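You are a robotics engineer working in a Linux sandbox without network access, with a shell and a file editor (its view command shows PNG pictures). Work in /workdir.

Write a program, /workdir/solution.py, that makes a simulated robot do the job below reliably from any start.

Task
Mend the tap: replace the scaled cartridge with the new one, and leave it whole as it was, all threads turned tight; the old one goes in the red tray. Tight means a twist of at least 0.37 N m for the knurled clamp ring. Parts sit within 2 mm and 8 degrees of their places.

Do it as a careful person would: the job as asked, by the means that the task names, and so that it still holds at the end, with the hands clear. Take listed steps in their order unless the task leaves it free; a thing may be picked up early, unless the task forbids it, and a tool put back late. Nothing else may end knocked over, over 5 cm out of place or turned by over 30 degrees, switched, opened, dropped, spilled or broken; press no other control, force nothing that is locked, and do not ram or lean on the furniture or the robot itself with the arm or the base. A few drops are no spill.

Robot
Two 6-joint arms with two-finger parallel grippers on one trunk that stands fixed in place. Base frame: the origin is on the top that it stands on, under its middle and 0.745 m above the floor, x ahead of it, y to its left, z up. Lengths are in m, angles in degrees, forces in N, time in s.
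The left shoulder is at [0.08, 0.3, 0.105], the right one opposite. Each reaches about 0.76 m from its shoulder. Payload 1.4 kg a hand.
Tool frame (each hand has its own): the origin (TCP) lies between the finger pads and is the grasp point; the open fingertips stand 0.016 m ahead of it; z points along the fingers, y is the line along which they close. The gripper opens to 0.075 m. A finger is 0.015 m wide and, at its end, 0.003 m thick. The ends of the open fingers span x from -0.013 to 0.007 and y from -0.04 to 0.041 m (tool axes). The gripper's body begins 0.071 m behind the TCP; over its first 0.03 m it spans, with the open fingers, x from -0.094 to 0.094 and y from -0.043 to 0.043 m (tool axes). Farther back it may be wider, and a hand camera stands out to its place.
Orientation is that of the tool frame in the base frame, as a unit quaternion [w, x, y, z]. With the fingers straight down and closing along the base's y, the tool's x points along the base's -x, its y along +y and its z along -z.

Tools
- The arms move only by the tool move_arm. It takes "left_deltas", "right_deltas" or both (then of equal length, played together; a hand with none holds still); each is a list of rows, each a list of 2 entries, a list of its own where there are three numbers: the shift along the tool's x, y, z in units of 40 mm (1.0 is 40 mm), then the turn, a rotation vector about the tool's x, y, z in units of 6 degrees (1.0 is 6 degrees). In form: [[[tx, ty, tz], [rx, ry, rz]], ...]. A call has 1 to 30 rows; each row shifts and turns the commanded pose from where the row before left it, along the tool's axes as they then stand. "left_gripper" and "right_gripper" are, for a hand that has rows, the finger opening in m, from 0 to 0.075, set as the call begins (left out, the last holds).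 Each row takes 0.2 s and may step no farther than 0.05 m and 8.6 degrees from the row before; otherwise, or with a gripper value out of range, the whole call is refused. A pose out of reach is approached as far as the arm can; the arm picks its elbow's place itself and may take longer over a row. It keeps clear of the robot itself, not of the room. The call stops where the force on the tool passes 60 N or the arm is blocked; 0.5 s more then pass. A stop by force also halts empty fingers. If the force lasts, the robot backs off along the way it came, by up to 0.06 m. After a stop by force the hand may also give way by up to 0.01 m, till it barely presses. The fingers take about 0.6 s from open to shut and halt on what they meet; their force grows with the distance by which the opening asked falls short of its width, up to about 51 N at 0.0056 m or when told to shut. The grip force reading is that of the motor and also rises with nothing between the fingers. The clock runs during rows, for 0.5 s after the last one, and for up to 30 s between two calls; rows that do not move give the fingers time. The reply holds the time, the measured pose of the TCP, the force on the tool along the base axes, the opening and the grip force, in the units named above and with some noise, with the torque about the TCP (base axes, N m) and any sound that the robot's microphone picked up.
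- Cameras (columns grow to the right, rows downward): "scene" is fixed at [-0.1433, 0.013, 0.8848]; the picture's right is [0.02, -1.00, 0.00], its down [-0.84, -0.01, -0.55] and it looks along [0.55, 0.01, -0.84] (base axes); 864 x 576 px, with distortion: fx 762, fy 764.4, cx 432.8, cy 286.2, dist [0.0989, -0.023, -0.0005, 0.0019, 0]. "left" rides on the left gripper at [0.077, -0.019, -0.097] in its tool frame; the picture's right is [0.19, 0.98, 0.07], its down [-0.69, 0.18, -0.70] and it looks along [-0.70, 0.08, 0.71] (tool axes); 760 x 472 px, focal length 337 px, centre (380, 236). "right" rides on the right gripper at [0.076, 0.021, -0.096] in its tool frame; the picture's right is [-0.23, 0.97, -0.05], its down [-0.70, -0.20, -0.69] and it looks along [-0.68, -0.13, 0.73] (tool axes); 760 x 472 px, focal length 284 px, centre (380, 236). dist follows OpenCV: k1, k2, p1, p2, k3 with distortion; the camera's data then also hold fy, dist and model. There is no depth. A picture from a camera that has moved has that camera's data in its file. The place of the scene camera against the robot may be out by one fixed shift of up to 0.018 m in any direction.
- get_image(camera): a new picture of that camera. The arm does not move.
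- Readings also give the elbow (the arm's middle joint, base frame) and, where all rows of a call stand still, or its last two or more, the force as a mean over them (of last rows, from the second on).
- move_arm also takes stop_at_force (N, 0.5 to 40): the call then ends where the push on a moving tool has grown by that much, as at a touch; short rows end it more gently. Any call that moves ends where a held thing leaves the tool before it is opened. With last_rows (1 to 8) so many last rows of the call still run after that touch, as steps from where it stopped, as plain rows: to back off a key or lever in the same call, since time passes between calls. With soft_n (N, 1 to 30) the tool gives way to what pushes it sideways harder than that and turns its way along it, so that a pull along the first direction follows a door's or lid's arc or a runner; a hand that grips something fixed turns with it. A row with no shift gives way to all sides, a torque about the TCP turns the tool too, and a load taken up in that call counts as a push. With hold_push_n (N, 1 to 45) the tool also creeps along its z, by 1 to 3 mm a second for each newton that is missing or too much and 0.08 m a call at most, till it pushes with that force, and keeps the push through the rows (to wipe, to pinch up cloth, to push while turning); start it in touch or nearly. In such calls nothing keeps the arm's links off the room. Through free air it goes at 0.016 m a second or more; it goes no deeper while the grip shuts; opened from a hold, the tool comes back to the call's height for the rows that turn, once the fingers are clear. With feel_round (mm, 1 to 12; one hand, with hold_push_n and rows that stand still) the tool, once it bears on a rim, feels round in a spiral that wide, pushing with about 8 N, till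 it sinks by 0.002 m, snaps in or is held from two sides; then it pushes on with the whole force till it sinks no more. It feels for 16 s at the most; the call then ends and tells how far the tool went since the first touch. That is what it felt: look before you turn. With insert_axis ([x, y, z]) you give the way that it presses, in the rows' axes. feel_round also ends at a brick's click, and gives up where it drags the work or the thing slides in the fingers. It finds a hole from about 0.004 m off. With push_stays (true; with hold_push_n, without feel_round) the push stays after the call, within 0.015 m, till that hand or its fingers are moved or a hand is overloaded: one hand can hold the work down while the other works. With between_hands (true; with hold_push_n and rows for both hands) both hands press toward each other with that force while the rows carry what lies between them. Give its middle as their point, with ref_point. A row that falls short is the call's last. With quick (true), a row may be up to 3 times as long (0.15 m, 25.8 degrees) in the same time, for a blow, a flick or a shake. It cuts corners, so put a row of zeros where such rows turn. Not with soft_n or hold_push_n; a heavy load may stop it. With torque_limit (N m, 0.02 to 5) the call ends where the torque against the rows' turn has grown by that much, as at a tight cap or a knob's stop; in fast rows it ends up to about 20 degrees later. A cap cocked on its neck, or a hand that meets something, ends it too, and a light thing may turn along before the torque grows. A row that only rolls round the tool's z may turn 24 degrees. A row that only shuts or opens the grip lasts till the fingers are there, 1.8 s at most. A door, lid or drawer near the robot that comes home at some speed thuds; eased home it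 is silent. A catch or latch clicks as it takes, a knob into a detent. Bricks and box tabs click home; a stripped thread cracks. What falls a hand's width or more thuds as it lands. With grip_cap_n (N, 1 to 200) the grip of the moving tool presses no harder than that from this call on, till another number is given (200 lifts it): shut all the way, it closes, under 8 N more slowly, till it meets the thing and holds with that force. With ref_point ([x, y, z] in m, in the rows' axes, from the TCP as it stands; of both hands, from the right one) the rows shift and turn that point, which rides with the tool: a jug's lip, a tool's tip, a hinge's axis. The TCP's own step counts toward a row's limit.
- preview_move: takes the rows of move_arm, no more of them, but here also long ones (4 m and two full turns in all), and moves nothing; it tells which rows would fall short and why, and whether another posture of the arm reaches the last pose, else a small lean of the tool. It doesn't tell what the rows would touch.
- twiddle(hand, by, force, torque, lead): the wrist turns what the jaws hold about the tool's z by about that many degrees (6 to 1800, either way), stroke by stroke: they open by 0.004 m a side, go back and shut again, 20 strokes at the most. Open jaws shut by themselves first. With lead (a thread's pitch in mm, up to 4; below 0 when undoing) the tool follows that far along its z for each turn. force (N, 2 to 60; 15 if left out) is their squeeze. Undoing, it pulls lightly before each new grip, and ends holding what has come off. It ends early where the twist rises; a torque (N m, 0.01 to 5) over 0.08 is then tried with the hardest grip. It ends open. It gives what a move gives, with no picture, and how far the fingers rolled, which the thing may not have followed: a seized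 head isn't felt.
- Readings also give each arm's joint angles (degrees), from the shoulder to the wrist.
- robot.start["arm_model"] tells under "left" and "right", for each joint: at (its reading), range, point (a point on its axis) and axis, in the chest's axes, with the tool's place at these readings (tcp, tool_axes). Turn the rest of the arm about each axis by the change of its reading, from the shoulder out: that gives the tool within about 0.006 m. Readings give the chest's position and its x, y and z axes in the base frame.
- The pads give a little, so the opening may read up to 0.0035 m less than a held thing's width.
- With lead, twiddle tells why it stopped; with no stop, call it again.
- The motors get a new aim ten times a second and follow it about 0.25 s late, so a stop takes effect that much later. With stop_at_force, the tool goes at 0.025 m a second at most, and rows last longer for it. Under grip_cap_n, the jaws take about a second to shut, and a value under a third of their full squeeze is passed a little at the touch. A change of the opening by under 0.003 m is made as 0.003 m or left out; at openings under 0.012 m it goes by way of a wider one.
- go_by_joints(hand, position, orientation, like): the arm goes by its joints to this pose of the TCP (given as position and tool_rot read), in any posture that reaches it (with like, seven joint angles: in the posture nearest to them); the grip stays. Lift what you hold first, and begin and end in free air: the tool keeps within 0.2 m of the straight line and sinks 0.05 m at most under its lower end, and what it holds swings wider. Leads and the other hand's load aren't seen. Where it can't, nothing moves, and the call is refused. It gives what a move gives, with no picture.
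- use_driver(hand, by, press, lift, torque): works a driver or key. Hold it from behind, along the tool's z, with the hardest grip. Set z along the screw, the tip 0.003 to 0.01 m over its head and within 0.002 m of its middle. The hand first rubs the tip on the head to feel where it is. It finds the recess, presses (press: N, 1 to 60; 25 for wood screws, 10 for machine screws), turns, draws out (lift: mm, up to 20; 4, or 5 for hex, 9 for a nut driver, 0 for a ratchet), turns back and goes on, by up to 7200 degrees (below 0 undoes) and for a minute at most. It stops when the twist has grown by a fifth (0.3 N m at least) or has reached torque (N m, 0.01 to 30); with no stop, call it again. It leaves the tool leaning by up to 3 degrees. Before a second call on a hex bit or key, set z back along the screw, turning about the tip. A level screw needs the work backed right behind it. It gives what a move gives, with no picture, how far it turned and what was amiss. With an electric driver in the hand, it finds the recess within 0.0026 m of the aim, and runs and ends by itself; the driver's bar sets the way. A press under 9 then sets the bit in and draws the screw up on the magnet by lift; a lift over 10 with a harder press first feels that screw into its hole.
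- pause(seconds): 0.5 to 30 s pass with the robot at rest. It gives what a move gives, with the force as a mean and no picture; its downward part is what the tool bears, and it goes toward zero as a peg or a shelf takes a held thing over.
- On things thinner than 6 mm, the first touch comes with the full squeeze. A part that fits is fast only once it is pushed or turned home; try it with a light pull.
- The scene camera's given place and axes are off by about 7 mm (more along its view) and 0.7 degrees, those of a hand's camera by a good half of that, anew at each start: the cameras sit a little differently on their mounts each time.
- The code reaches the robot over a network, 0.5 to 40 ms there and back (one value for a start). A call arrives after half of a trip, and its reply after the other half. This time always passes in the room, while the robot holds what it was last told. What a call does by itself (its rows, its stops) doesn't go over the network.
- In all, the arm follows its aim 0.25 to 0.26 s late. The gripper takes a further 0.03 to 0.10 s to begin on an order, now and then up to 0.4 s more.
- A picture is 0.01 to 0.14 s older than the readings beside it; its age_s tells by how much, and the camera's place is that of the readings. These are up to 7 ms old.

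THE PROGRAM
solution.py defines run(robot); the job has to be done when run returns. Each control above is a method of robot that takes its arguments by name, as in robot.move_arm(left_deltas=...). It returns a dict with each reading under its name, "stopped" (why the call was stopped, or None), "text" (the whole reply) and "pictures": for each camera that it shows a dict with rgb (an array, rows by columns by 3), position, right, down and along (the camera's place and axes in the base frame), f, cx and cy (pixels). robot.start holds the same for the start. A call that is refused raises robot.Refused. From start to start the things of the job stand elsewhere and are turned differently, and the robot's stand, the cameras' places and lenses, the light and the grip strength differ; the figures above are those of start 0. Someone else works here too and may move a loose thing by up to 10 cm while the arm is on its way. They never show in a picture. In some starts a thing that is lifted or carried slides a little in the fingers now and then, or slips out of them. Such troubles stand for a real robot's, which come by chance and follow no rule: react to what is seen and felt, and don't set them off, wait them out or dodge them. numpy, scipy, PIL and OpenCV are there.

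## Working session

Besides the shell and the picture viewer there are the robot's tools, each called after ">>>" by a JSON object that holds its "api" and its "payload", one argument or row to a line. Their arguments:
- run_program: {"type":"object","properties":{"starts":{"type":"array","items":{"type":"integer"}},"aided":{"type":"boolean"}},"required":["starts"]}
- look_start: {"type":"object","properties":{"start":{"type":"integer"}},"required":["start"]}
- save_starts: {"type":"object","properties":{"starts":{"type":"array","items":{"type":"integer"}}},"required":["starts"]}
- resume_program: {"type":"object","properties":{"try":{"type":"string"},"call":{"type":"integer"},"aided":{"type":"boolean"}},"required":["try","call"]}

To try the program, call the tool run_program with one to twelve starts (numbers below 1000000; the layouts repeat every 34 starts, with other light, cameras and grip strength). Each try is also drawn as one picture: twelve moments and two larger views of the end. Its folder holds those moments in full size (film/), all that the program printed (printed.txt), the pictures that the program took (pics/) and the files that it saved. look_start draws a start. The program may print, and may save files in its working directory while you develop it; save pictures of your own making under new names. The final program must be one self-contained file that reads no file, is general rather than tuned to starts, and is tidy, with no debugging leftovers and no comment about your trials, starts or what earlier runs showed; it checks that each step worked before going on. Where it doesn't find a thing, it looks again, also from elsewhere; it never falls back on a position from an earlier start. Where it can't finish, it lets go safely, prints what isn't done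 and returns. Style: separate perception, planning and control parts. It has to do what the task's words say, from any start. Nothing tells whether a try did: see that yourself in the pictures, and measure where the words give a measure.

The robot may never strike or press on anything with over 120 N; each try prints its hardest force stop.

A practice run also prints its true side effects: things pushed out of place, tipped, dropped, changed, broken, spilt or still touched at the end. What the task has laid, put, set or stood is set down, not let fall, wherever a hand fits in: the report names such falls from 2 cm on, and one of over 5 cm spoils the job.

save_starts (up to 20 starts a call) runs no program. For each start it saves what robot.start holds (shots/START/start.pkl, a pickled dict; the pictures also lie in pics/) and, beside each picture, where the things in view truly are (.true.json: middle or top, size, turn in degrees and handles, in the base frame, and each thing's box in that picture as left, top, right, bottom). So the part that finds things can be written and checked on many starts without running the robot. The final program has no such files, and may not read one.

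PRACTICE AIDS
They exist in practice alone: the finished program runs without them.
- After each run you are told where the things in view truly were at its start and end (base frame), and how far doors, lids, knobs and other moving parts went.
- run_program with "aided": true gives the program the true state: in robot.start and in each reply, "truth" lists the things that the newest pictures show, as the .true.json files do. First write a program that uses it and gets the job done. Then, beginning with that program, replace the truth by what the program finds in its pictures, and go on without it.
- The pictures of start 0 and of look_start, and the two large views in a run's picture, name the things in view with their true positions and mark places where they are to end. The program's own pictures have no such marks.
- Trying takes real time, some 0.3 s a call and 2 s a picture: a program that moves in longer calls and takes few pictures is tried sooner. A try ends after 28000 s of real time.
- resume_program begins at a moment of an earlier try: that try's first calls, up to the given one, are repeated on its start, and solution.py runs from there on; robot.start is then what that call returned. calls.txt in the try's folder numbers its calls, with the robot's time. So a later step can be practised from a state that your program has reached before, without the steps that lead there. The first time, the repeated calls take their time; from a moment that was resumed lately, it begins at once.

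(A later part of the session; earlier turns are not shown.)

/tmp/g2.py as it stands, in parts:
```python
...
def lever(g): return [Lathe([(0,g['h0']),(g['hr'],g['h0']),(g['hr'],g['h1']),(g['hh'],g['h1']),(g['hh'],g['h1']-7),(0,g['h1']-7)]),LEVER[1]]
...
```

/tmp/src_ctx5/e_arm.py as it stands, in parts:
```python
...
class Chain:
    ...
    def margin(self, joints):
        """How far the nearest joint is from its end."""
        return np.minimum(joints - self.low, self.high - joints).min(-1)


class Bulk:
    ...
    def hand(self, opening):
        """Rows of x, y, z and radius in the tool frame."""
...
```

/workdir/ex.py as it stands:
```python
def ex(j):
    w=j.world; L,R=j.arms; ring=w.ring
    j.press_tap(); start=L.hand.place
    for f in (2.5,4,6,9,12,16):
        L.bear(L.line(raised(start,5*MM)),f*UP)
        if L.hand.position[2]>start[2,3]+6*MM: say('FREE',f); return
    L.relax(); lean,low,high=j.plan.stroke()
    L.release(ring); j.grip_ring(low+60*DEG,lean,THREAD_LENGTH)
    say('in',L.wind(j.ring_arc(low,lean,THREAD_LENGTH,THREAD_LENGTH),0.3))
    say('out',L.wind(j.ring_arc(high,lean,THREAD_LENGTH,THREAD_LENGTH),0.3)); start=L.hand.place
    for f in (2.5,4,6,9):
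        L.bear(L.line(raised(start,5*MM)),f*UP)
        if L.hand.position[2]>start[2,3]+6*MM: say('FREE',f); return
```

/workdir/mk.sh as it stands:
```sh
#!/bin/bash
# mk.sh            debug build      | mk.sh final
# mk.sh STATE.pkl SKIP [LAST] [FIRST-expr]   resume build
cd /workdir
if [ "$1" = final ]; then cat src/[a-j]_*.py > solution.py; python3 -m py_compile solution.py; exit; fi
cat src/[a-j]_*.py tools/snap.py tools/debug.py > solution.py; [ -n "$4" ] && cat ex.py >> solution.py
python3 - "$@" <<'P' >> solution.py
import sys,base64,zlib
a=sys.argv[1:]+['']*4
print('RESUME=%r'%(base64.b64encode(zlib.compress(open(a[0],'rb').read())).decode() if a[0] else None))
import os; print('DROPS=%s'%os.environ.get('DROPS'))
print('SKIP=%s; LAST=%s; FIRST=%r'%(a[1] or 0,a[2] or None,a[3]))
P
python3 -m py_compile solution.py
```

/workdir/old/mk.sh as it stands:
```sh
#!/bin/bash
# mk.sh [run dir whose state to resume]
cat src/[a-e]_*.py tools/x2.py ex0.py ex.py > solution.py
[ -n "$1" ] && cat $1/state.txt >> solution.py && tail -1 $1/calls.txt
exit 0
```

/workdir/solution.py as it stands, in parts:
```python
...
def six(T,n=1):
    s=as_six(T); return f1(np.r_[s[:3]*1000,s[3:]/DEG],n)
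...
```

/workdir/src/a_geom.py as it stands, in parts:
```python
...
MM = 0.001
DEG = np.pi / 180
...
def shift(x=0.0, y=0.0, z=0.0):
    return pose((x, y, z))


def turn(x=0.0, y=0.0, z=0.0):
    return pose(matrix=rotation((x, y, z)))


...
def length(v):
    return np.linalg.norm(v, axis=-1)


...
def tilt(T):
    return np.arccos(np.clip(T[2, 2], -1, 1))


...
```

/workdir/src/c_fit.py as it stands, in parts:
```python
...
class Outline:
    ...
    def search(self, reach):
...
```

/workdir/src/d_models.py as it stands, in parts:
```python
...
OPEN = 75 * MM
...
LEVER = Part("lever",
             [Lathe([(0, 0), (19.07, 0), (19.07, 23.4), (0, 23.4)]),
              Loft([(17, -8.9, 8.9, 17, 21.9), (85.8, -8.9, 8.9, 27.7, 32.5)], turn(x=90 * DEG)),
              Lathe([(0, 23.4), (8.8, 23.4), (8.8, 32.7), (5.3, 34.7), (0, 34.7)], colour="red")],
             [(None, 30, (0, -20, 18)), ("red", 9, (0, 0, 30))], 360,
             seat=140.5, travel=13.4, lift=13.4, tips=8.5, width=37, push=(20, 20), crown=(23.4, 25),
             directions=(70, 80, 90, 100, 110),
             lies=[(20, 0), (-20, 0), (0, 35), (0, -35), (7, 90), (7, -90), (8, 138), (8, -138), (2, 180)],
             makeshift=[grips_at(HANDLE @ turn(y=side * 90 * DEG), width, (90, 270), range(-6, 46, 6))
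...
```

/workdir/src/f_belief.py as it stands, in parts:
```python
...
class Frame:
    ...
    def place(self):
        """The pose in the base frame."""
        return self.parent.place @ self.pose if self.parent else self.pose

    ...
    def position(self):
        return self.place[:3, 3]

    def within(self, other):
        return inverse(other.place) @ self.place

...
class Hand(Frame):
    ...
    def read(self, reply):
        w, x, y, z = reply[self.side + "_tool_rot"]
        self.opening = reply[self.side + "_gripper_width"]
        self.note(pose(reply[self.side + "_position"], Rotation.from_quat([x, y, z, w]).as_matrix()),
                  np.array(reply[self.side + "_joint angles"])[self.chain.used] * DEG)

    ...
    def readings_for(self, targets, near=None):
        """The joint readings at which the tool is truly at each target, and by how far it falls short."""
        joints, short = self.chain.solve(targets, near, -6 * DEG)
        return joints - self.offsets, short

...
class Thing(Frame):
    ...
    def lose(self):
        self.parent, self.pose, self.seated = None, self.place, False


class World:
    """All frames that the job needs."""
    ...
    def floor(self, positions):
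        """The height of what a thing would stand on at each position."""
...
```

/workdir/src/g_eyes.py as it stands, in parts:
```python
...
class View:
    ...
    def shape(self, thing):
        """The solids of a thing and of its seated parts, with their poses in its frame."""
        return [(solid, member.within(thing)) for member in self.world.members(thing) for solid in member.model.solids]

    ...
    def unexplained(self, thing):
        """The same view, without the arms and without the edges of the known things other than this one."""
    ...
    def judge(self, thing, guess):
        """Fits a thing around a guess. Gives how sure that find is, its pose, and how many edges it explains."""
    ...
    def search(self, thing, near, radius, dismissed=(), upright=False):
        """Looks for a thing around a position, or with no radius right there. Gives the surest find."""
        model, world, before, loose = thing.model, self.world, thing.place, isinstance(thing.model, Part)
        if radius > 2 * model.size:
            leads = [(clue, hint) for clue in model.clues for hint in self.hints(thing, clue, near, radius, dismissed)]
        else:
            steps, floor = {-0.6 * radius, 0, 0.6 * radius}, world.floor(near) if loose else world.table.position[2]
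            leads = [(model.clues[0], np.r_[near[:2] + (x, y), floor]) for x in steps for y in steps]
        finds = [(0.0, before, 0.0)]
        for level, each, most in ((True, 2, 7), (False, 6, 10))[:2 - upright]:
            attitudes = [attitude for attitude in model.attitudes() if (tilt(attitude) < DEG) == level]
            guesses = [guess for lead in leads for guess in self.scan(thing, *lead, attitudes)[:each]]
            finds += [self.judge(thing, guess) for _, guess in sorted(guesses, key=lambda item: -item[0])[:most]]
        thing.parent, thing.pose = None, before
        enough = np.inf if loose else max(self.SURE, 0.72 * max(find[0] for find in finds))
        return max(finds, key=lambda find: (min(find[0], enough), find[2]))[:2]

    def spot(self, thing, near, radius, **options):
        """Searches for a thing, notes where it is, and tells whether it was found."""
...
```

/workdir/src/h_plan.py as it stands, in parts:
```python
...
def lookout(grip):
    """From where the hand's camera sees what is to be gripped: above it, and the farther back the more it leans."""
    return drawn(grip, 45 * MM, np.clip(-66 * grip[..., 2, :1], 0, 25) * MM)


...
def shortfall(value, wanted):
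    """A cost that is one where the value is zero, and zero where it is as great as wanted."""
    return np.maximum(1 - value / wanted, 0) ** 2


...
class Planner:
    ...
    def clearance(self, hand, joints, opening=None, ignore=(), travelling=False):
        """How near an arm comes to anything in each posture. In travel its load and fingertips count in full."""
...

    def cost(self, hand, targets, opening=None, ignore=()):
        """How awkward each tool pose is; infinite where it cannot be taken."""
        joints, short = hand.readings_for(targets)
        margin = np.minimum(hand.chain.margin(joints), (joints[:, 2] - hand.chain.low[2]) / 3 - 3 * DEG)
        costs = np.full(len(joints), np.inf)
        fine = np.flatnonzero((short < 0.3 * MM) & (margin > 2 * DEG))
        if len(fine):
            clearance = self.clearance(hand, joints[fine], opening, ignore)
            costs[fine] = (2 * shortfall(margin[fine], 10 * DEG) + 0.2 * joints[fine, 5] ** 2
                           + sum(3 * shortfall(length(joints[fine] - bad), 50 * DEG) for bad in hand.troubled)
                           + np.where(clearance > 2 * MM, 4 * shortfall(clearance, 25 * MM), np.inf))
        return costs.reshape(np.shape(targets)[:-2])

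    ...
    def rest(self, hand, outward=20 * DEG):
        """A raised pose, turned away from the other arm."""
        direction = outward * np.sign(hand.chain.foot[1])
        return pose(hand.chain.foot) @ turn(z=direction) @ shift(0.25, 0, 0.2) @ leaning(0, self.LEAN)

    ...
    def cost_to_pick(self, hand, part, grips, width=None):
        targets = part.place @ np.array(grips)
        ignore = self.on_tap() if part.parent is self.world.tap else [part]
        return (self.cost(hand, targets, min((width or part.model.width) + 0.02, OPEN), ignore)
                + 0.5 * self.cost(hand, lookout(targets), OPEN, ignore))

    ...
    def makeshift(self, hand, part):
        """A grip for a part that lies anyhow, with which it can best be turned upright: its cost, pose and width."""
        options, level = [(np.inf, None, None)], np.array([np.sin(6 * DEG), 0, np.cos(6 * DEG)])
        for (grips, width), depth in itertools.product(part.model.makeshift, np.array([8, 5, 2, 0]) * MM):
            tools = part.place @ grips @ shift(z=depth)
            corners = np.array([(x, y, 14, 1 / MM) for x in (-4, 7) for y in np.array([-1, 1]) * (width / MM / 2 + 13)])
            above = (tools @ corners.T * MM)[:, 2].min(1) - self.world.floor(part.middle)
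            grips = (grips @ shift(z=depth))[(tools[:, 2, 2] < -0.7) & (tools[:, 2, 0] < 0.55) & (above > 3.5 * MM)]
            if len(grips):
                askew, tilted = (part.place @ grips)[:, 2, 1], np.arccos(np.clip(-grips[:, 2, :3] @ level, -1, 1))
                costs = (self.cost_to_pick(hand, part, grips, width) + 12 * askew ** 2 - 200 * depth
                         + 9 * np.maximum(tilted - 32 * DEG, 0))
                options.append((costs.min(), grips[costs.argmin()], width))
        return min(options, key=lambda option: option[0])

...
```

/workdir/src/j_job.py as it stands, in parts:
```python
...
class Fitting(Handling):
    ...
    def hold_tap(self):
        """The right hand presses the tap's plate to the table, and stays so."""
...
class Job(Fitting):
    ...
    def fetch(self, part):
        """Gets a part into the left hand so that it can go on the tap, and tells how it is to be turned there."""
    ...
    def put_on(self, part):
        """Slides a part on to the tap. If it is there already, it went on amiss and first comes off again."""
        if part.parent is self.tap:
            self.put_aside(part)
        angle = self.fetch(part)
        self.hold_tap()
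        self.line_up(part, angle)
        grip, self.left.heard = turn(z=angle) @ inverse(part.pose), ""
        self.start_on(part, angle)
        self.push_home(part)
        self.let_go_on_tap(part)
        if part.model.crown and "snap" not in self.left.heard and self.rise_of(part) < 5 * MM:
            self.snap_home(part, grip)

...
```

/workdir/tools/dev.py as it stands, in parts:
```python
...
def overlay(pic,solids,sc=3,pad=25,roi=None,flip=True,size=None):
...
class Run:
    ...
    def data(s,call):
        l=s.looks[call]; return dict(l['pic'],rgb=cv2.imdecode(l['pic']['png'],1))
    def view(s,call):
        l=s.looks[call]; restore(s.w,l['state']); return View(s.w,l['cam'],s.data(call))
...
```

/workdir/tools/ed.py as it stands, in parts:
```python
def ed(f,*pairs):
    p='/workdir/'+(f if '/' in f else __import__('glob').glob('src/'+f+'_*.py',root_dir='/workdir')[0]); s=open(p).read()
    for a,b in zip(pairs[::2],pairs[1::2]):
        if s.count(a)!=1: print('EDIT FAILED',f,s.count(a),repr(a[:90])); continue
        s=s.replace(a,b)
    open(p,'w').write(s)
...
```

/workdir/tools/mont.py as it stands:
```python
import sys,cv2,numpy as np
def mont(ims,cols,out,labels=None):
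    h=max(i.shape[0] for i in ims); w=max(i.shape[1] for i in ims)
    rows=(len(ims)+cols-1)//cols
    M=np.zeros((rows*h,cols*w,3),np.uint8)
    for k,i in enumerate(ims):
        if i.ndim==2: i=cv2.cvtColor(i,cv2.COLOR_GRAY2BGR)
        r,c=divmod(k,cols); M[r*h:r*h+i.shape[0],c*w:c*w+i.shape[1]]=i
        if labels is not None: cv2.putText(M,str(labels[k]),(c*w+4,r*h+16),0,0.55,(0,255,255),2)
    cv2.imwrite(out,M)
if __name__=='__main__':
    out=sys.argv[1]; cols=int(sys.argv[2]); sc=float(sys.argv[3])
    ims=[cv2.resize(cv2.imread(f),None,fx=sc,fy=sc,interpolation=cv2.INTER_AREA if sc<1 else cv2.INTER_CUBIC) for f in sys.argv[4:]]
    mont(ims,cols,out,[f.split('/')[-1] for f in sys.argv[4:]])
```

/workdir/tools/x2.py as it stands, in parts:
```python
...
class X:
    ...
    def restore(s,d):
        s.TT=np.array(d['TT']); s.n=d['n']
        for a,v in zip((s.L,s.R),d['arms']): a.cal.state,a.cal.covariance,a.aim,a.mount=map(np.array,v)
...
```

```bash
cd /workdir && cat > /tmp/u.py <<'E'
exec(open('/workdir/tools/dev.py').read())
def load(run,call=None):
    fs=sorted(glob.glob(f'/workdir/runs/{run}/state_*.pkl'),key=lambda f:int(f.split('_')[-1][:-4]))
    f=fs[-2] if call is None else f'/workdir/runs/{run}/state_{call}.pkl'
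    S=pickle.load(open(f,'rb')); w=World(S['start']); restore(w,S['world']); print(f); return w,Planner(w)
def why(w,p,hand,part):
    for (grips,width),depth in itertools.product(part.model.makeshift,np.array([8,5,2,0,-4])*MM):
        tools=part.place@grips@shift(z=depth)
        corners = np.array([(x, y, 14, 1 / MM) for x in (-4, 7) for y in np.array([-1, 1]) * (width / MM / 2 + 13)])
        above = (tools @ corners.T * MM)[:, 2].min(1) - w.floor(part.middle)
        ok=(tools[:, 2, 2] < -0.7) & (tools[:, 2, 0] < 0.55); ok2=ok& (above > 3.5 * MM)
        t=tools[ok2]
        if not len(t): print(' ',width,depth,ok.sum(),0); continue
        q,s=hand.readings_for(t); m=np.minimum(hand.chain.margin(q),(q[:,2]-hand.chain.low[2])/3-3*DEG); r=(s<.3*MM)&(m>2*DEG)
        if not r.any(): print(' ',width,depth,ok.sum(),len(t),0); continue
        c=p.clearance(hand,q[r],min(width+.02,OPEN),[part]); c2=p.clearance(hand,q[r],min(width+.01,OPEN),[part])
        c3={o.name[:4]:round(p.clearance(hand,q[r],min(width+.02,OPEN),[part,o]).max()*1000,1) for o in w.things}
        lk=np.isfinite(p.cost(hand,lookout(t[r]),OPEN,[part]))
        print(' ',width,depth,ok.sum(),len(t),r.sum(),'clear %.1f narrow %.1f'%(c.max()*1000,c2.max()*1000),'look',lk.sum(),'both',(lk&(c>.002)).sum(),{k:float(v) for k,v in c3.items() if v>c.max()*1000+.1})
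if __name__=='__main__':
  for n,pn in (('031_start42','old'),('031_start44','new'),('031_start45','lever')):
    w,p=load(n); part=getattr(w,pn); print(six(part.place),'tilt',tilt(part.place)/DEG,part.place[:3,2])
    for h in w.hands: print(h.side); why(w,p,h,part)
E
export OMP_NUM_THREADS=1 OPENBLAS_NUM_THREADS=1; python3 /tmp/u.py 2>&1 | cut -c1-170
```

```text
/workdir/runs/031_start42/state_170.pkl
[446.4 79.8 169.1 -0.3 -16.3 -69.4] tilt 15.348201727851604 [-0.21  0.16  0.96]
left
  0.036000000000000004 0.008 397 397 115 clear 67.9 narrow 69.1 look 53 both 53 {'tap': 68.5}
  0.036000000000000004 0.005 397 397 109 clear 70.5 narrow 71.7 look 52 both 52 {'tap': 70.9}
  0.036000000000000004 0.002 397 397 101 clear 72.9 narrow 73.9 look 51 both 51 {'tap': 73.8}
  0.036000000000000004 0.0 397 397 86 clear 74.6 narrow 75.2 look 48 both 48 {'tap': 75.7}
  0.036000000000000004 -0.004 397 397 86 clear 77.6 narrow 78.4 look 45 both 45 {'tap': 79.0}
right
  0.036000000000000004 0.008 397 397 10 clear -21.3 narrow -21.3 look 0 both 0 {}
  0.036000000000000004 0.005 397 397 10 clear -19.2 narrow -19.2 look 0 both 0 {}
  0.036000000000000004 0.002 397 397 10 clear -16.9 narrow -16.9 look 0 both 0 {}
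  0.036000000000000004 0.0 397 397 10 clear -15.3 narrow -15.3 look 0 both 0 {}
  0.036000000000000004 -0.004 397 397 10 clear -12.3 narrow -12.3 look 0 both 0 {}
/workdir/runs/031_start44/state_228.pkl
[332.1 195.8 9.3 31.6 97.1 86.1] tilt 89.25563815501248 [0.78 0.62 0.01]
left
  0.036000000000000004 0.008 169 26 18 clear -2.4 narrow -1.6 look 17 both 0 {'leve': 2.9}
  0.036000000000000004 0.005 169 35 23 clear 0.6 narrow 0.7 look 21 both 0 {'leve': 8.7}
  0.036000000000000004 0.002 169 64 44 clear -1.4 narrow 0.7 look 41 both 0 {'leve': 11.7}
  0.036000000000000004 0.0 169 77 53 clear -1.5 narrow 1.1 look 43 both 0 {'leve': 13.6}
  0.036000000000000004 -0.004 169 107 75 clear 1.7 narrow 5.3 look 59 both 0 {'leve': 23.6}
right
  0.036000000000000004 0.008 169 26 3 clear -38.7 narrow -38.7 look 0 both 0 {}
  0.036000000000000004 0.005 169 35 3 clear -36.9 narrow -36.9 look 0 both 0 {}
  0.036000000000000004 0.002 169 64 5 clear -30.0 narrow -30.0 look 0 both 0 {}
  0.036000000000000004 0.0 169 77 8 clear -30.3 narrow -30.3 look 0 both 0 {}
  0.036000000000000004 -0.004 169 107 9 clear -30.5 narrow -30.5 look 0 both 0 {}
/workdir/runs/031_start45/state_496.pkl
[201.9 84.6 15.4 -1.0 -89.2 -8.3] tilt 89.12264380893491 [-0.99  0.1   0.02]
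left
  0.0178 0.008 0 0
  0.0178 0.005 0 0
  0.0178 0.002 0 0
  0.0178 0.0 0 0
  0.0178 -0.004 0 0
  0.004900000000000001 0.008 17 0
  0.004900000000000001 0.005 17 0
  0.004900000000000001 0.002 17 0
  0.004900000000000001 0.0 17 0
  0.004900000000000001 -0.004 17 0
  0.0178 0.008 0 0
  0.0178 0.005 0 0
  0.0178 0.002 0 0
  0.0178 0.0 0 0
  0.0178 -0.004 0 0
  0.004900000000000001 0.008 0 0
  0.004900000000000001 0.005 0 0
  0.004900000000000001 0.002 0 0
  0.004900000000000001 0.0 0 0
  0.004900000000000001 -0.004 0 0
right
  0.0178 0.008 0 0
  0.0178 0.005 0 0
  0.0178 0.002 0 0
  0.0178 0.0 0 0
  0.0178 -0.004 0 0
  0.004900000000000001 0.008 17 0
  0.004900000000000001 0.005 17 0
  0.004900000000000001 0.002 17 0
  0.004900000000000001 0.0 17 0
  0.004900000000000001 -0.004 17 0
  0.0178 0.008 0 0
  0.0178 0.005 0 0
  0.0178 0.002 0 0
  0.0178 0.0 0 0
  0.0178 -0.004 0 0
  0.004900000000000001 0.008 0 0
  0.004900000000000001 0.005 0 0
  0.004900000000000001 0.002 0 0
  0.004900000000000001 0.0 0 0
  0.004900000000000001 -0.004 0 0
```

```bash
cd /workdir && cat > /tmp/v.py <<'E'
exec(open('/tmp/u.py').read().split("if __name__")[0])
w,p=load('031_start42',188); part=w.old; print(six(part.place),tilt(part.place)/DEG,part.place[:3,2], six(w.leaflet.place))
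for h in w.hands: print(h.side); why(w,p,h,part)
r=Run('031_start45'); ims=[]
for c in (55,57,59):
    im=r.data(c)['rgb'][::-1,::-1,::-1]; ims.append(im)
r2=Run('031_start42'); ims.append(r2.data(187)['rgb'][::-1,::-1,::-1])
cv2.imwrite('/tmp/a.png',np.vstack([np.hstack(ims[:2]),np.hstack(ims[2:])]))
for t in r.looks[57]['truth']:
    if 'lever' in t['name']: print(t)
E
export OMP_NUM_THREADS=1 OPENBLAS_NUM_THREADS=1; python3 /tmp/v.py 2>&1 | cut -c1-270
```

```text
/workdir/runs/031_start42/state_188.pkl
[502.8 8.8 3.3 83.6 30.2 -19.2] 88.36242545907659 [ 0.13 -0.99  0.03] [583.9 209.4 -9.5 0.0 0.0 -85.2]
left
  0.036000000000000004 0.008 170 26 4 clear -7.0 narrow -5.4 look 2 both 0 {'leaf': 18.2}
  0.036000000000000004 0.005 170 36 5 clear -7.6 narrow -3.7 look 5 both 0 {'leaf': 18.1}
  0.036000000000000004 0.002 170 70 10 clear -5.7 narrow -1.8 look 10 both 0 {'leaf': 18.0}
  0.036000000000000004 0.0 170 79 12 clear -4.4 narrow -0.6 look 10 both 0 {'leaf': 21.0}
  0.036000000000000004 -0.004 170 115 18 clear 3.3 narrow 3.3 look 12 both 1 {'tap': 3.7, 'leaf': 24.3}
right
  0.036000000000000004 0.008 170 26 7 clear -9.7 narrow -7.1 look 2 both 0 {'leaf': 39.0}
  0.036000000000000004 0.005 170 36 12 clear -7.4 narrow -3.6 look 10 both 0 {'leaf': 41.6}
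  0.036000000000000004 0.002 170 70 20 clear -5.6 narrow -1.7 look 17 both 0 {'leaf': 44.3}
  0.036000000000000004 0.0 170 79 20 clear -4.3 narrow -0.5 look 17 both 0 {'leaf': 46.0}
  0.036000000000000004 -0.004 170 115 36 clear 3.7 narrow 6.8 look 32 both 12 {'leaf': 49.5}
{'name': 'mixer lever', 'centre': [0.182, 0.067, 0.038], 'size': [0.038, 0.105, 0.034], 'yaw': 86.0, 'tilt': 90, 'foot_top_z': [-0.013, 0.088]}
{'name': 'lever plug', 'centre': [0.174, 0.092, 0.014], 'size': [0.018, 0.018, 0.017], 'yaw': 86.0, 'tilt': 90, 'foot_top_z': [0.002, 0.027]}
```

View /tmp/a.png

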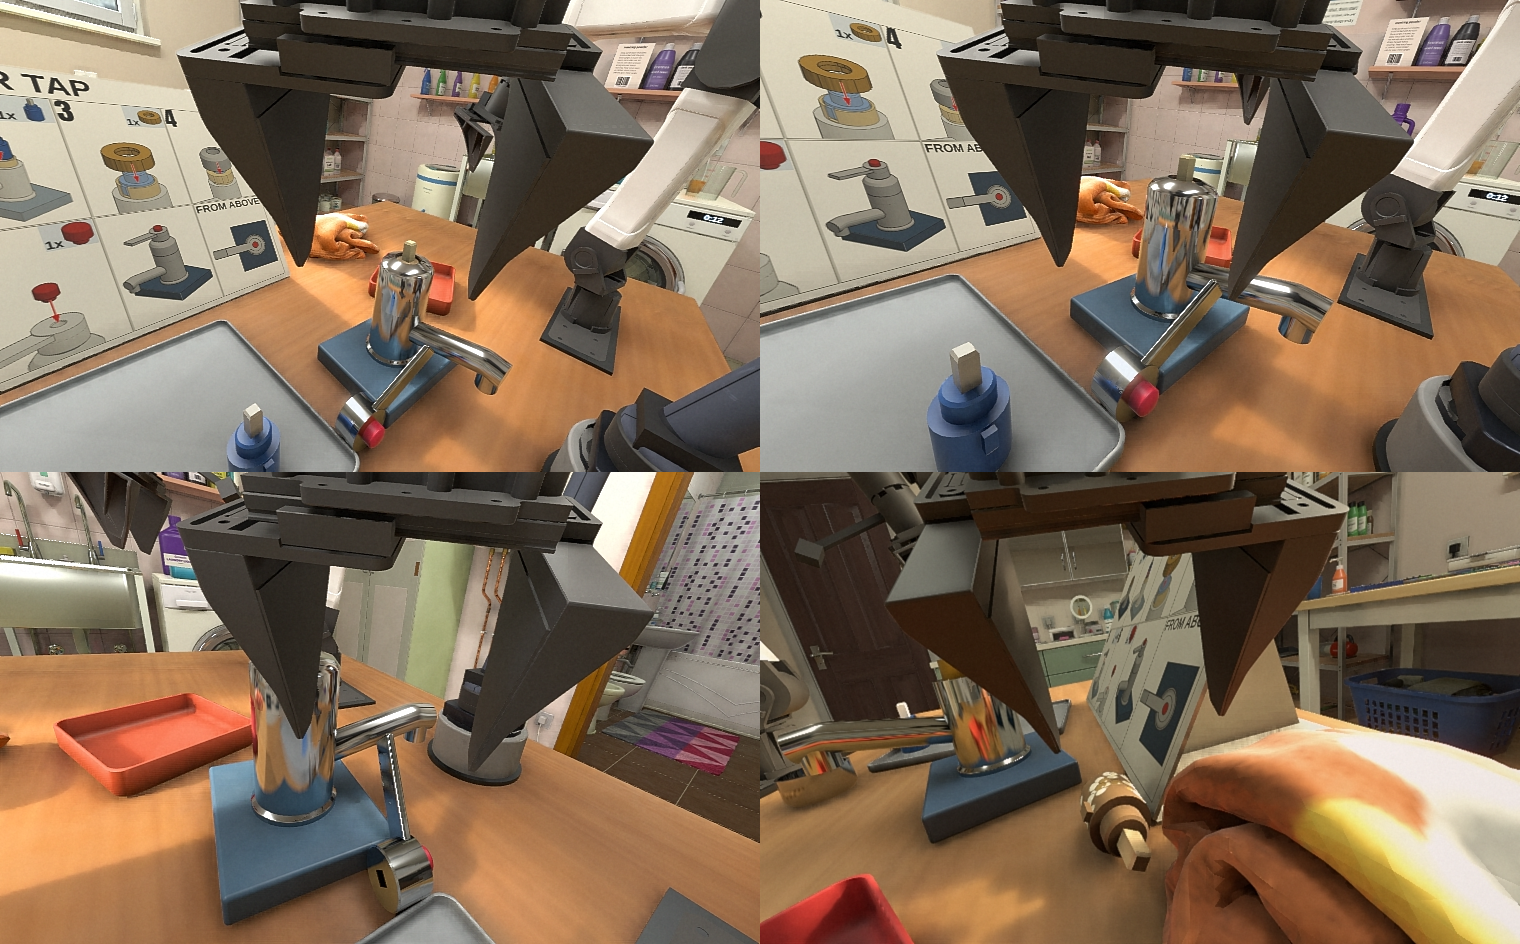

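```bash
cd /workdir && cp -r src bak/src_ctx9a && cat tools/ed.py && cat > /tmp/e.py <<'E'
exec(open('/workdir/tools/ed.py').read())
ed('d','''             lies=[(20, 0), (-20, 0), (0, 35), (0, -35), (7, 90), (7, -90), (8, 138), (8, -138), (2, 180)],''',
'''             lies=[(20, 0), (0, 35), (0, -35), (7, 90), (7, -90), (8, 138), (8, -138), (2, 180),
                   *itertools.product((-20, -47), (0, 90, -90, 180))],''')
ed('j','''        angle = self.fetch(part)
        self.hold_tap()''','''        angle = self.fetch(part)
        if not self.holding_tap and self.world.left.position[1] < self.tap.position[1] + 0.05:
            self.rest(self.left)
        self.hold_tap()''')
E
python3 /tmp/e.py; cat > /tmp/v.py <<'E'
exec(open('/workdir/tools/dev.py').read())
r=Run('031_start45'); ims=[]
for c in (55,57,59):
    v=r.view(c); w=r.w; w.lever.lose(); t=time.time()
    ok=v.spot(w.lever,w.tap.position,0.3); print(c,ok,six(w.lever.place),w.lever.middle,time.time()-t)
    ims.append(overlay(v.picture,[(s,w.lever.within(v.camera)) for s in LEVER.solids],size=400))
    p=Planner(w); print([(h.side,p.makeshift(h,w.lever)[::2]) for h in w.hands])
H=max(i.shape[0] for i in ims); cv2.imwrite('/tmp/a.png',np.hstack([np.pad(i,((0,H-i.shape[0]),(0,0),(0,0))) for i in ims]))
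E
export OMP_NUM_THREADS=1 OPENBLAS_NUM_THREADS=1; python3 /tmp/v.py 2>&1 | cut -c1-270
```

```text
def ed(f,*pairs):
    p='/workdir/'+(f if '/' in f else __import__('glob').glob('src/'+f+'_*.py',root_dir='/workdir')[0]); s=open(p).read()
    for a,b in zip(pairs[::2],pairs[1::2]):
        if s.count(a)!=1: print('EDIT FAILED',f,s.count(a),repr(a[:90])); continue
        s=s.replace(a,b)
    open(p,'w').write(s)
def method(f,name,new):
    """replace (or delete) a def by name"""
    import re,glob
    p=glob.glob('/workdir/src/'+f+'_*.py')[0]; s=open(p).read()
    m=list(re.finditer(r'^( *)def '+name+r'\(',s,re.M))
    if len(m)!=1: print('METHOD FAILED',name,len(m)); return
    m=m[0]; n=len(m.group(1)); e=re.search(r'\n\n+(?= {0,%d}\S)'%n,s[m.start():])
    end=m.start()+e.start()+1 if e else len(s)
    new=new.strip('\n')
    open(p,'w').write(s[:m.start()]+new+'\n'+s[end:] if new else s[:m.start()].rstrip('\n')+'\n'+s[end:])
55 True [201.8 84.0 14.2 -42.8 -81.9 33.2] [0.18 0.07 0.03] 18.163876056671143
[('left', (np.float64(7.737022744553417), 0.004900000000000001)), ('right', (inf, None))]
57 True [383.0 -135.1 3.8 22.1 -1.7 1.0] [ 0.38 -0.16  0.01] 22.543835639953613
[('left', (inf, None)), ('right', (np.float64(1.7556978979091045), 0.0178))]
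59 False [201.7 85.7 13.9 -33.1 -84.1 28.5] [0.18 0.07 0.03] 27.14200210571289
[('left', (np.float64(8.369416530470863), 0.004900000000000001)), ('right', (inf, None))]
```

View /tmp/a.png

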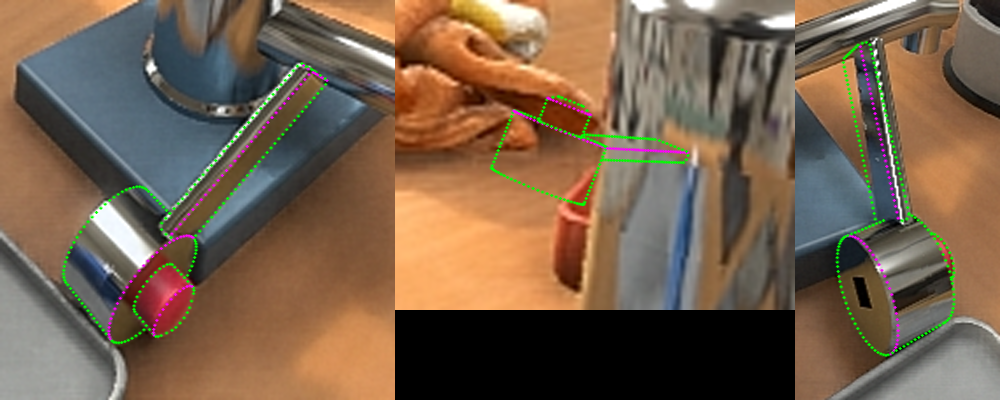

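```bash
cd /workdir && cat > /tmp/v.py <<'E'
exec(open('/workdir/tools/dev.py').read())
r=Run('031_start45'); ims=[]
for c in (55,57,59):
    v=r.view(c); w=r.w; w.lever.lose(); t=time.time()
    s,place=v.unexplained(w.lever).search(w.lever,np.array([0.185,0.07,0.03]),0); print(c,s,six(place),time.time()-t)
E
export OMP_NUM_THREADS=1 OPENBLAS_NUM_THREADS=1; python3 /tmp/v.py 2>&1 | cut -c1-270; grep -h 'search \(left\|right\) \(lever\|dome\|clamp\|old\|new\)' runs/03[01]_*/say.txt runs/02[789]_*/say.txt | awk '{n=$5; for(i=6;i<=NF;i++) if($i ~ /^0\.[0-9]+$/){print n,$i;break}}' | sort | awk '{a[$1]=a[$1]" "substr($2,3)} END{for(k in a) print k,a[k]}'; sed -n 175,274p src/c_fit.py
```

```text
55 0.3308624126020272 [201.7 90.1 14.0 -13.9 -87.6 19.6] 4.5893473625183105
57 0.2792498690794431 [200.3 92.3 12.9 -5.9 -83.3 18.1] 5.858721017837524
59 0.2605100659270353 [206.7 93.5 17.3 -38.5 -79.4 36.7] 5.809570074081421
new  11 17 41 46 51 51 54 55 56 59 60 65 66 66 66 67 67 67 67 67 69 74
old  12 14 15 15 16 16 17 17 17 17 17 18 18 18 18 19 19 19 19 19 19 20 20 20 20 20 20 20 20 20 20 20 21 21 21 21 21 21 21 21 22 22 22 22 22 22 22 22 23 23 23 23 23 23 23 23 23 24 24 24 24 24 25 25 25 25 25 25 25 25 25 25 26 26 26 26 27 27 27 28 28 28 28 28 28 29 29 30 30 30 30 31 31 32 33 33 34 38 39 40 41 41 41 42 43 44 46 47 48 53 56 57 58 60 64
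lever  00 11 11 14 14 14 15 15 15 17 17 17 17 18 19 21 21 21 22 23 23 24 24 24 24 24 25 25 25 25 25 25 26 26 26 26 27 27 27 28 28 28 28 29 29 29 29 29 30 30 30 30 31 31 32 32 33 34 34 37 46 49 49 50 56 57 57 60 60 63
dome  00 00 00 00 00 00 00 00 00 00 00 03 04 05 05 05 05 06 06 06 06 06 07 07 07 07 07 07 07 07 07 07 07 07 07 07 07 07 07 08 08 08 08 08 08 08 08 08 08 08 08 08 08 09 09 09 09 09 09 09 09 09 09 09 09 09 10 10 10 10 10 10 10 10 10 10 10 10 10 10 10 10 10 10 10 11 11 11 11 11 11 11 11 11 11 11 11 11 11 12 12 12 12 12 12 12 12 12 12 12 12 12 12 12 13 13 13 13 13 13 14 14 14 14 14 14 14 14 14 15 15 15 15 15 15 15 15 15 15 15 15 15 15 15 16 16 16 16 16 16 16 16 16 16 16 16 17 17 17 17 17 17 17 17 17 17 17 17 17 18 18 18 18 18 18 18 18 18 18 18 18 18 18 19 19 19 19 19 19 19 19 19 19 19 19 19 19 20 20 20 20 20 20 20 20 20 20 20 20 20 20 20 20 20 20 20 20 20 21 21 21 21 21 21 21 21 21 21 21 21 21 21 21 21 21 21 22 22 22 22 22 22 22 22 22 22 22 22 22 22 22 22 22 22 22 22 22 22 22 22 22 22 22 22 22 22 22 23 23 23 23 23 23 23 23 23 23 23 23 23 23 23 23 23 23 23 24 24 24 24 24 24 24 24 24 24 24 24 24 24 24 24 24 24 24 24 24 24 24 24 24 24 25 25 25 25 25 25 25 25 25 25 25 25 25 25 25 25 25 25 25 25 25 25 26 26 26 26 26 26 26 26 26 26 26 26 26 26 26 27 27 27 27 27 27 27 28 28 28 28 28 28 28 29 29 29 29 29 29 29 29 29 29 29 29 30 30 30 30 30 30 30 30 31 31 31 31 31 31 31 31 31 31 31 32 32 32 32 32 32 32 32 32 33 33 33 33 34 34 34 34 34 34 34 34 35 35 35 35 35 35 36 36 36 36 36 37 37 37 37 37 37 37 38 38 38 38 38 39 39 40 41 41 42 43 44 46 48 48 48 49 49 51 51 51 52 53 53 54 54 54 56 56 57 57 58 58 58 58 59 60 60 61
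clamp  49 52 54 55 55 55 55 55 58 58 58 59 59 59 60 60 60 60 60 60 60 61 64 64 66 67 67 67 68 68 68 69 72

    def all_round(self, scores, chosen=slice(None)):
        """A mean of the points' scores that is high only if every side of every solid has its share."""
        sides = self.owner[chosen] * 8 + np.round(bearing(self.normal[chosen]) / (np.pi / 4)) % 8
        members = sides[:, None] == np.unique(sides)
        means = np.maximum(scores @ members / members.sum(0), 0)
        return np.exp(np.average(np.log(means + 0.08), -1, np.sqrt(members.sum(0)))) - 0.08


class Scene:
    """A picture, a function that poses solids in its camera's frame by some numbers, and what may hide them."""

    def __init__(self, picture, solids, screens=()):
        self.picture, self.solids, self.screens = picture, solids, screens

    def outline(self, numbers):
        return Outline(self.picture, self.solids(numbers), self.screens)


class Fit:
    """Finds the numbers of a scene at which its solids best meet the edges; prior is their covariance about zero."""
    SHARED = 5.0  # neighbouring edge points share their errors, so this many count as one

    def __init__(self, scene, prior, start, reaches=(4, 2)):
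        self.scene, self.prior, self.numbers = scene, np.linalg.inv(prior), start
        self.covariance, self.count, self.total, self.support, self.all_round = prior, 0, 0.0, 0.0, 0.0
        for reach in reaches:
            self.refine(reach)

    @property
    def merit(self):
        return self.total * np.exp(-0.008 * self.numbers @ self.prior @ self.numbers)

    def refine(self, reach):
        outline = self.scene.outline(self.numbers)
        self.count = len(outline.index)
        if self.count < 8:
            self.support = self.all_round = self.total = 0.0
            return
        slopes = np.array([outline.offsets(self.scene.solids(self.numbers + step)) / 1e-5
                           for step in 1e-5 * np.eye(len(self.numbers))]).T
        outline.search(reach)
        change = np.zeros(len(self.numbers))
        for sigma in np.geomspace(0.6 * reach, max(0.2 * reach, 0.55), 8):
            misses = outline.found - (slopes @ change)[:, None]
            match = outline.score * np.exp(-0.5 * (misses / sigma) ** 2)
            share = match / (match.sum(1, keepdims=True) + 0.2)
            trust = outline.weight / (self.SHARED * (0.7 * sigma) ** 2)
            information = slopes.T @ (slopes * (trust * share.sum(1))[:, None]) + self.prior
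            pull = slopes.T @ (trust * (share * misses).sum(1)) - self.prior @ (self.numbers + change)
            change += np.linalg.solve(information, pull)
        self.numbers = self.numbers + change
        self.covariance = np.linalg.inv(information)
        matches = np.minimum((outline.score * np.exp(-0.5 * (misses / 0.8) ** 2)).max(1), 1)
        self.total = float(matches @ outline.weight)
        self.support, self.all_round = self.total / outline.weight.sum(), outline.all_round(matches)


def rough_guesses(scene, prior, keep):
    """A few different guesses for the numbers of a scene, best first, from a random search over the prior."""
    root, start = np.linalg.cholesky(prior), np.zeros(len(prior))
    outline = scene.outline(start)
    chosen = np.arange(len(outline.index))[::len(outline.index) // 220 + 1]
    if not len(chosen):
        return [start]
    moved = [np.vstack(edge_rows(scene.solids(0.02 * column)))[outline.index[chosen], :3] for column in root.T]
    slopes = (scene.picture.project(np.array(moved)) - outline.pixels[chosen]) / 0.02
    flat = slopes.reshape(len(root), -1)
    metric = 2 * flat @ flat.T / flat.shape[1]
    if np.trace(metric) < 1.5 ** 2:
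        return [start]

    def scores(trials, blur):
        total = outline.rough_scores(outline.pixels[chosen] + np.tensordot(trials, slopes, 1), chosen, blur).sum(1)
        return total * np.exp(-0.012 * (trials ** 2).sum(1))

    def distinct(trials, values, count, apart):
        picked = []
        while len(picked) < count and values.max() > -np.inf:
            picked.append(trials[np.argmax(values)])
            gaps = trials - picked[-1]
            values = np.where(((gaps @ metric) * gaps).sum(1) < apart ** 2, -np.inf, values)
        return np.array(picked)

    random, draws = np.random.default_rng(0), int(np.clip(6 * np.trace(metric), 400, 6000))
    trials = random.normal(size=(draws, len(root))) * random.uniform(0.4, 1.5, (draws, 1))
    best = distinct(trials, scores(trials, 3.0), 3 * keep, 5.0)
    for blur, size in ((3.0, 3.0), (3.0, 2.0), (1.5, 1.5), (1.5, 1.0), (1.5, 0.7)):
        local = np.linalg.cholesky(np.linalg.inv(metric / size ** 2 + 4 * np.eye(len(root))))
        trials = best[:, None] + random.normal(size=(60, len(root))) @ local.T * np.linspace(0, 1, 60)[:, None] ** 0.3
        values = scores(trials.reshape(-1, len(root)), blur).reshape(len(best), -1)
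        best, values = trials[np.arange(len(best)), values.argmax(1)], values.max(1)
    return [root @ guess for guess in distinct(best, values, keep, 2.0)]


def best_fit(scene, prior, keep=3):
    """The best of the fits that begin at the rough guesses."""
    fit = max((Fit(scene, prior, guess) for guess in rough_guesses(scene, prior, keep)), key=lambda f: f.merit)
    fit.refine(2)
    return fit
```

```bash
cd /workdir && cat > /tmp/v.py <<'E'
exec(open('/workdir/tools/dev.py').read())
r=Run('031_start45'); ims=[]
good=shift(.2018,.084,.0142)@turn(*np.array([-42.8,-81.9,33.2])*DEG)
for c in (55,57,59,70,72):
    v=r.view(c); w=r.w; near=w.lever.middle if c>60 else np.array([0.185,0.07,0.03]); w.lever.lose(); t=time.time()
    u=v.unexplained(w.lever)
    s,place=u.search(w.lever,near,0); print(c,s,six(place),time.time()-t)
    for k in range(3):
        s,place,m=u.judge(w.lever,place); print('   ',round(s,3),six(place),round(m))
    if c<60:
        s,place,m=u.judge(w.lever,good); print('  good',round(s,3),six(place),round(m))
        s,place,m=v.judge(w.lever,good); print('  good plain',round(s,3),six(place),round(m))
E
export OMP_NUM_THREADS=1 OPENBLAS_NUM_THREADS=1; python3 /tmp/v.py 2>&1 | cut -c1-270
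```

```text
55 0.3308624126020272 [201.7 90.1 14.0 -13.9 -87.6 19.6] 4.62799596786499
    0.344 [202.3 88.4 12.4 -19.7 -86.8 22.4] 95
    0.342 [202.5 87.9 11.8 -20.7 -86.7 22.9] 94
    0.343 [202.6 87.7 11.6 -21.1 -86.7 23.0] 94
  good 0.487 [201.2 85.2 15.5 -41.9 -82.5 32.8] 98
  good plain 0.497 [201.7 84.0 14.2 -42.8 -81.9 33.2] 168
57 0.2792498690794431 [200.3 92.3 12.9 -5.9 -83.3 18.1] 5.78209114074707
    0.282 [200.8 91.5 12.2 -7.1 -83.3 18.4] 72
    0.285 [200.9 91.0 11.7 -7.1 -83.1 18.4] 72
    0.271 [201.2 90.7 11.4 -7.6 -83.1 18.5] 71
  good 0.482 [201.3 85.3 13.9 -35.0 -82.2 29.5] 94
  good plain 0.504 [201.2 85.0 14.6 -38.0 -82.0 30.9] 165
59 0.2605100659270353 [206.7 93.5 17.3 -38.5 -79.4 36.7] 5.681933403015137
    0.316 [208.1 93.1 20.4 -36.8 -82.3 28.5] 87
    0.492 [202.7 86.4 14.6 -39.1 -81.0 35.1] 97
    0.506 [204.6 87.1 17.6 -39.8 -79.1 35.5] 103
  good 0.505 [204.6 87.0 17.6 -39.8 -79.1 35.4] 103
  good plain 0.456 [201.7 85.2 13.3 -39.4 -80.6 35.7] 130
70 0.16828827617190462 [605.9 -191.7 13.6 51.6 6.6 164.8] 4.739325046539307
    0.158 [605.7 -191.7 13.7 50.2 8.0 160.5] 76
    0.176 [605.8 -191.7 13.8 46.8 11.5 151.6] 76
    0.175 [605.9 -191.6 13.8 45.2 12.7 147.9] 76
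72 0.25875466527974644 [648.6 -168.2 38.4 155.0 -2.0 79.2] 4.882832765579224
    0.275 [652.3 -169.0 36.0 139.3 -15.2 71.3] 98
    0.283 [652.9 -169.3 35.6 139.4 -15.3 71.2] 104
    0.268 [653.9 -170.0 34.8 139.5 -15.1 71.6] 104
```

```bash
cd /workdir && cat > /tmp/e.py <<'E'
exec(open('/workdir/tools/ed.py').read())
ed('d','''itertools.product((-20, -47), (0, 90, -90, 180))],''','''itertools.product((-18, -36), (0, 90, -90, 180))],''')
ed('g','''        thing.parent, thing.pose = None, before
        enough =''','''        if loose and not upright:
            best = max(finds, key=lambda find: find[0])[1]
            finds += [self.judge(thing, best @ turn(z=spin * DEG)) for spin in (range(-60, 61, 12) if model.period else [0])]
        thing.parent, thing.pose = None, before
        enough =''')
E
python3 /tmp/e.py; cat > /tmp/v.py <<'E'
exec(open('/workdir/tools/dev.py').read())
r=Run('031_start45'); ims=[]
for c in (55,57,59,70,72):
    v=r.view(c); w=r.w; near=w.lever.middle if c>60 else np.array([0.185,0.07,0.03]); w.lever.lose(); t=time.time()
    u=v.unexplained(w.lever)
    s,place=u.search(w.lever,near,0); print(c,s,six(place),time.time()-t)
    if c<60: s,place=u.search(w.lever,w.tap.position,0.3); print(c,s,six(place),time.time()-t)
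E
export OMP_NUM_THREADS=1 OPENBLAS_NUM_THREADS=1; python3 /tmp/v.py 2>&1 | cut -c1-270
```

```text
55 0.5138477802479966 [200.8 85.3 16.7 -44.6 -81.7 34.2] 5.37274169921875
55 0.5140019064409427 [201.4 85.6 15.1 -38.1 -83.3 31.0] 24.919715642929077
57 0.4754291097498549 [201.0 85.8 14.4 -34.0 -82.3 29.1] 6.717196702957153
57 0.29796767975411503 [383.9 -135.9 3.3 22.4 -2.0 0.2] 28.93450927734375
59 0.5081338092869168 [204.6 87.1 17.6 -39.9 -79.0 35.7] 6.616865158081055
59 0.179129198492532 [289.7 -234.3 31.9 -109.7 136.3 33.0] 33.037909269332886
70 0.17210670612553644 [605.7 -191.7 13.8 46.0 12.3 149.6] 5.7119810581207275
72 0.27460266206911776 [652.3 -169.0 36.0 139.3 -15.2 71.3] 5.755815744400024
```

```bash
cd /workdir && cat > /tmp/e.py <<'E'
exec(open('/workdir/tools/ed.py').read())
ed('d','''             lies=[(20, 0), (0, 35), (0, -35), (7, 90), (7, -90), (8, 138), (8, -138), (2, 180),
                   *itertools.product((-18, -36), (0, 90, -90, 180))],''',
'''             lies=[(20, 0), (-18, 0), (-36, 0), (2, 180), (-18, 180), (-36, 180),
                   (0, 35), (0, -35), (7, 90), (7, -90), (-36, 90), (-36, -90), (8, 138), (8, -138)],''')
ed('h','''    def cost(self, hand, targets, opening=None, ignore=()):
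        """How awkward each tool pose is; infinite where it cannot be taken."""''','''    def cost(self, hand, targets, opening=None, ignore=(), graze=0.0):
        """How awkward each tool pose is; infinite where it cannot be taken, even by grazing things so deep."""''',
'''            clearance = self.clearance(hand, joints[fine], opening, ignore)
            costs[fine] = (2 * shortfall(margin[fine], 10 * DEG) + 0.2 * joints[fine, 5] ** 2
                           + sum(3 * shortfall(length(joints[fine] - bad), 50 * DEG) for bad in hand.troubled)
                           + np.where(clearance > 2 * MM, 4 * shortfall(clearance, 25 * MM), np.inf))''',
'''            clearance = self.clearance(hand, joints[fine], opening, ignore)
            overlap = np.maximum(2 * MM - clearance, 0)
            costs[fine] = (2 * shortfall(margin[fine], 10 * DEG) + 0.2 * joints[fine, 5] ** 2
                           + sum(3 * shortfall(length(joints[fine] - bad), 50 * DEG) for bad in hand.troubled)
                           + np.where(overlap <= graze, 4 * shortfall(clearance, 25 * MM) + overlap / MM, np.inf))''',
'''        return (self.cost(hand, targets, min((width or part.model.width) + 0.02, OPEN), ignore)
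''','''        opening, graze = min((width or part.model.width) + 0.02, OPEN), 7 * MM * bool(width)
        return (self.cost(hand, targets, opening, ignore, graze)
''',
'np.array([8, 5, 2, 0]) * MM','np.array([8, 5, 2, 0, -2]) * MM')
E
python3 /tmp/e.py; cat > /tmp/v.py <<'E'
exec(open('/tmp/u.py').read().split("if __name__")[0])
for n,c,pn in (('031_start42',188,'old'),('031_start44',228,'new')):
    w,p=load(n,c); part=getattr(w,pn)
    for h in w.hands:
        t=time.time(); c,g,wd=p.makeshift(h,part); print(h.side,c,None if g is None else (six(g),(part.place@g)[2,:3]),time.time()-t)
E
export OMP_NUM_THREADS=1 OPENBLAS_NUM_THREADS=1; python3 /tmp/v.py 2>&1 | cut -c1-270; ls runs/031_start42 runs/031_start45 runs/031_start47 | grep state | tr '\n' ' '
```

```text
/workdir/runs/031_start42/state_188.pkl
left 13.988257759156607 ('[-12.9 9.4 23.6 28.2 86.8 -28.2]', array([-0.03,  0.38, -0.93])) 0.23735332489013672
right 11.897108125193451 ('[-11.9 8.7 28.5 33.8 104.0 -24.5]', array([ 0.26,  0.38, -0.89])) 0.22771358489990234
/workdir/runs/031_start44/state_228.pkl
left 10.469976081515195 ('[-2.5 7.7 26.3 66.6 91.7 -48.4]', array([ 0.3 ,  0.04, -0.95])) 0.16910219192504883
right inf None 0.21064472198486328
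state_0.pkl state_11.pkl state_151.pkl state_170.pkl state_188.pkl state_40.pkl state_58.pkl state_79.pkl state_0.pkl state_115.pkl state_158.pkl state_186.pkl state_20.pkl state_213.pkl state_266.pkl state_284.pkl state_327.pkl state_342.pkl state_348.pkl state_364.pkl state_372.pkl state_383.pkl state_392.pkl state_43.pkl state_446.pkl state_462.pkl state_470.pkl state_477.pkl state_496.pkl state_500.pkl state_85.pkl state_0.pkl state_11.pkl state_112.pkl state_121.pkl state_155.pkl state_170.pkl state_181.pkl state_199.pkl state_209.pkl state_219.pkl state_41.pkl state_63.pkl 
```

```bash
cd /workdir && ./mk.sh runs/031_start45/state_43.pkl 9 "" "[('r',j.recover,Dropped(w.lever)),('f',j.push_on,w.lever)]"
```

```text
(no output)
```

>>> {"api": "resume_program", "payload": {
  "try": "031_start45",
  "call": 43,
  "aided": true
}}

```text
start 45: the program ran to its end; ended at 265 s after 81 calls; force stops 0; side effects: none; picture: runs/032_start45/film.png
truly, at the start (base frame, m): spare basin mixer middle [0.19, 0.005, 0.055], turned -95.0 degrees; new cartridge middle [0.219, 0.167, 0.033], turned -89.0 degrees; dome cover middle [0.222, 0.002, 0.116], turned -95.0 degrees; mixer lever middle [0.188, 0.005, 0.152], turned -95.0 degrees; lever plug middle [0.222, 0.002, 0.162], turned -95.0 degrees; red tray top [0.301, -0.161, -0.001], turned -65.0 degrees; mixer leaflet middle [0.533, 0.196, 0.128], turned -86.0 degrees; grey spares tray middle [0.284, 0.206, 0.001], turned -90.0 degrees; red tray middle [0.301, -0.161, 0.009], turned -65.0 degrees; orange t-shirt middle [0.524, -0.168, 0.017], its own corners (two of the hem, then the upper outer ends) [[0.573, -0.143, -0.002], [0.52, -0.174, -0.003], [0.488, -0.108, -0.004], [0.572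, -0.281, -0.003]], the middle of its top edge [0.48, -0.205, -0.003], 22% lying open
truly, at the end (base frame, m): spare basin mixer middle [0.19, 0.007, 0.055], turned -94.0 degrees; new cartridge middle [0.219, 0.171, 0.033], turned -91.0 degrees; dome cover middle [0.222, 0.005, 0.116], turned -94.0 degrees; mixer lever middle [0.188, 0.006, 0.152], turned -93.0 degrees; lever plug middle [0.222, 0.005, 0.162], turned -93.0 degrees; red tray top [0.301, -0.161, -0.001], turned -65.0 degrees; grey spares tray middle [0.284, 0.209, 0.001], turned -91.0 degrees; red tray middle [0.301, -0.161, 0.009], turned -65.0 degrees; mixer leaflet middle [0.533, 0.196, 0.128], turned -86.0 degrees; orange t-shirt middle [0.524, -0.168, 0.017], its own corners (two of the hem, then the upper outer ends) [[0.573, -0.143, -0.002], [0.52, -0.174, -0.003], [0.488, -0.108, -0.004], [0.572, -0.281, -0.003]], the middle of its top edge [0.48, -0.205, -0.003], 22% lying open
The tap is mended.
```

```bash
cd /workdir; ./mk.sh runs/031_start44/state_228.pkl 5 6
```

```text
(no output)
```

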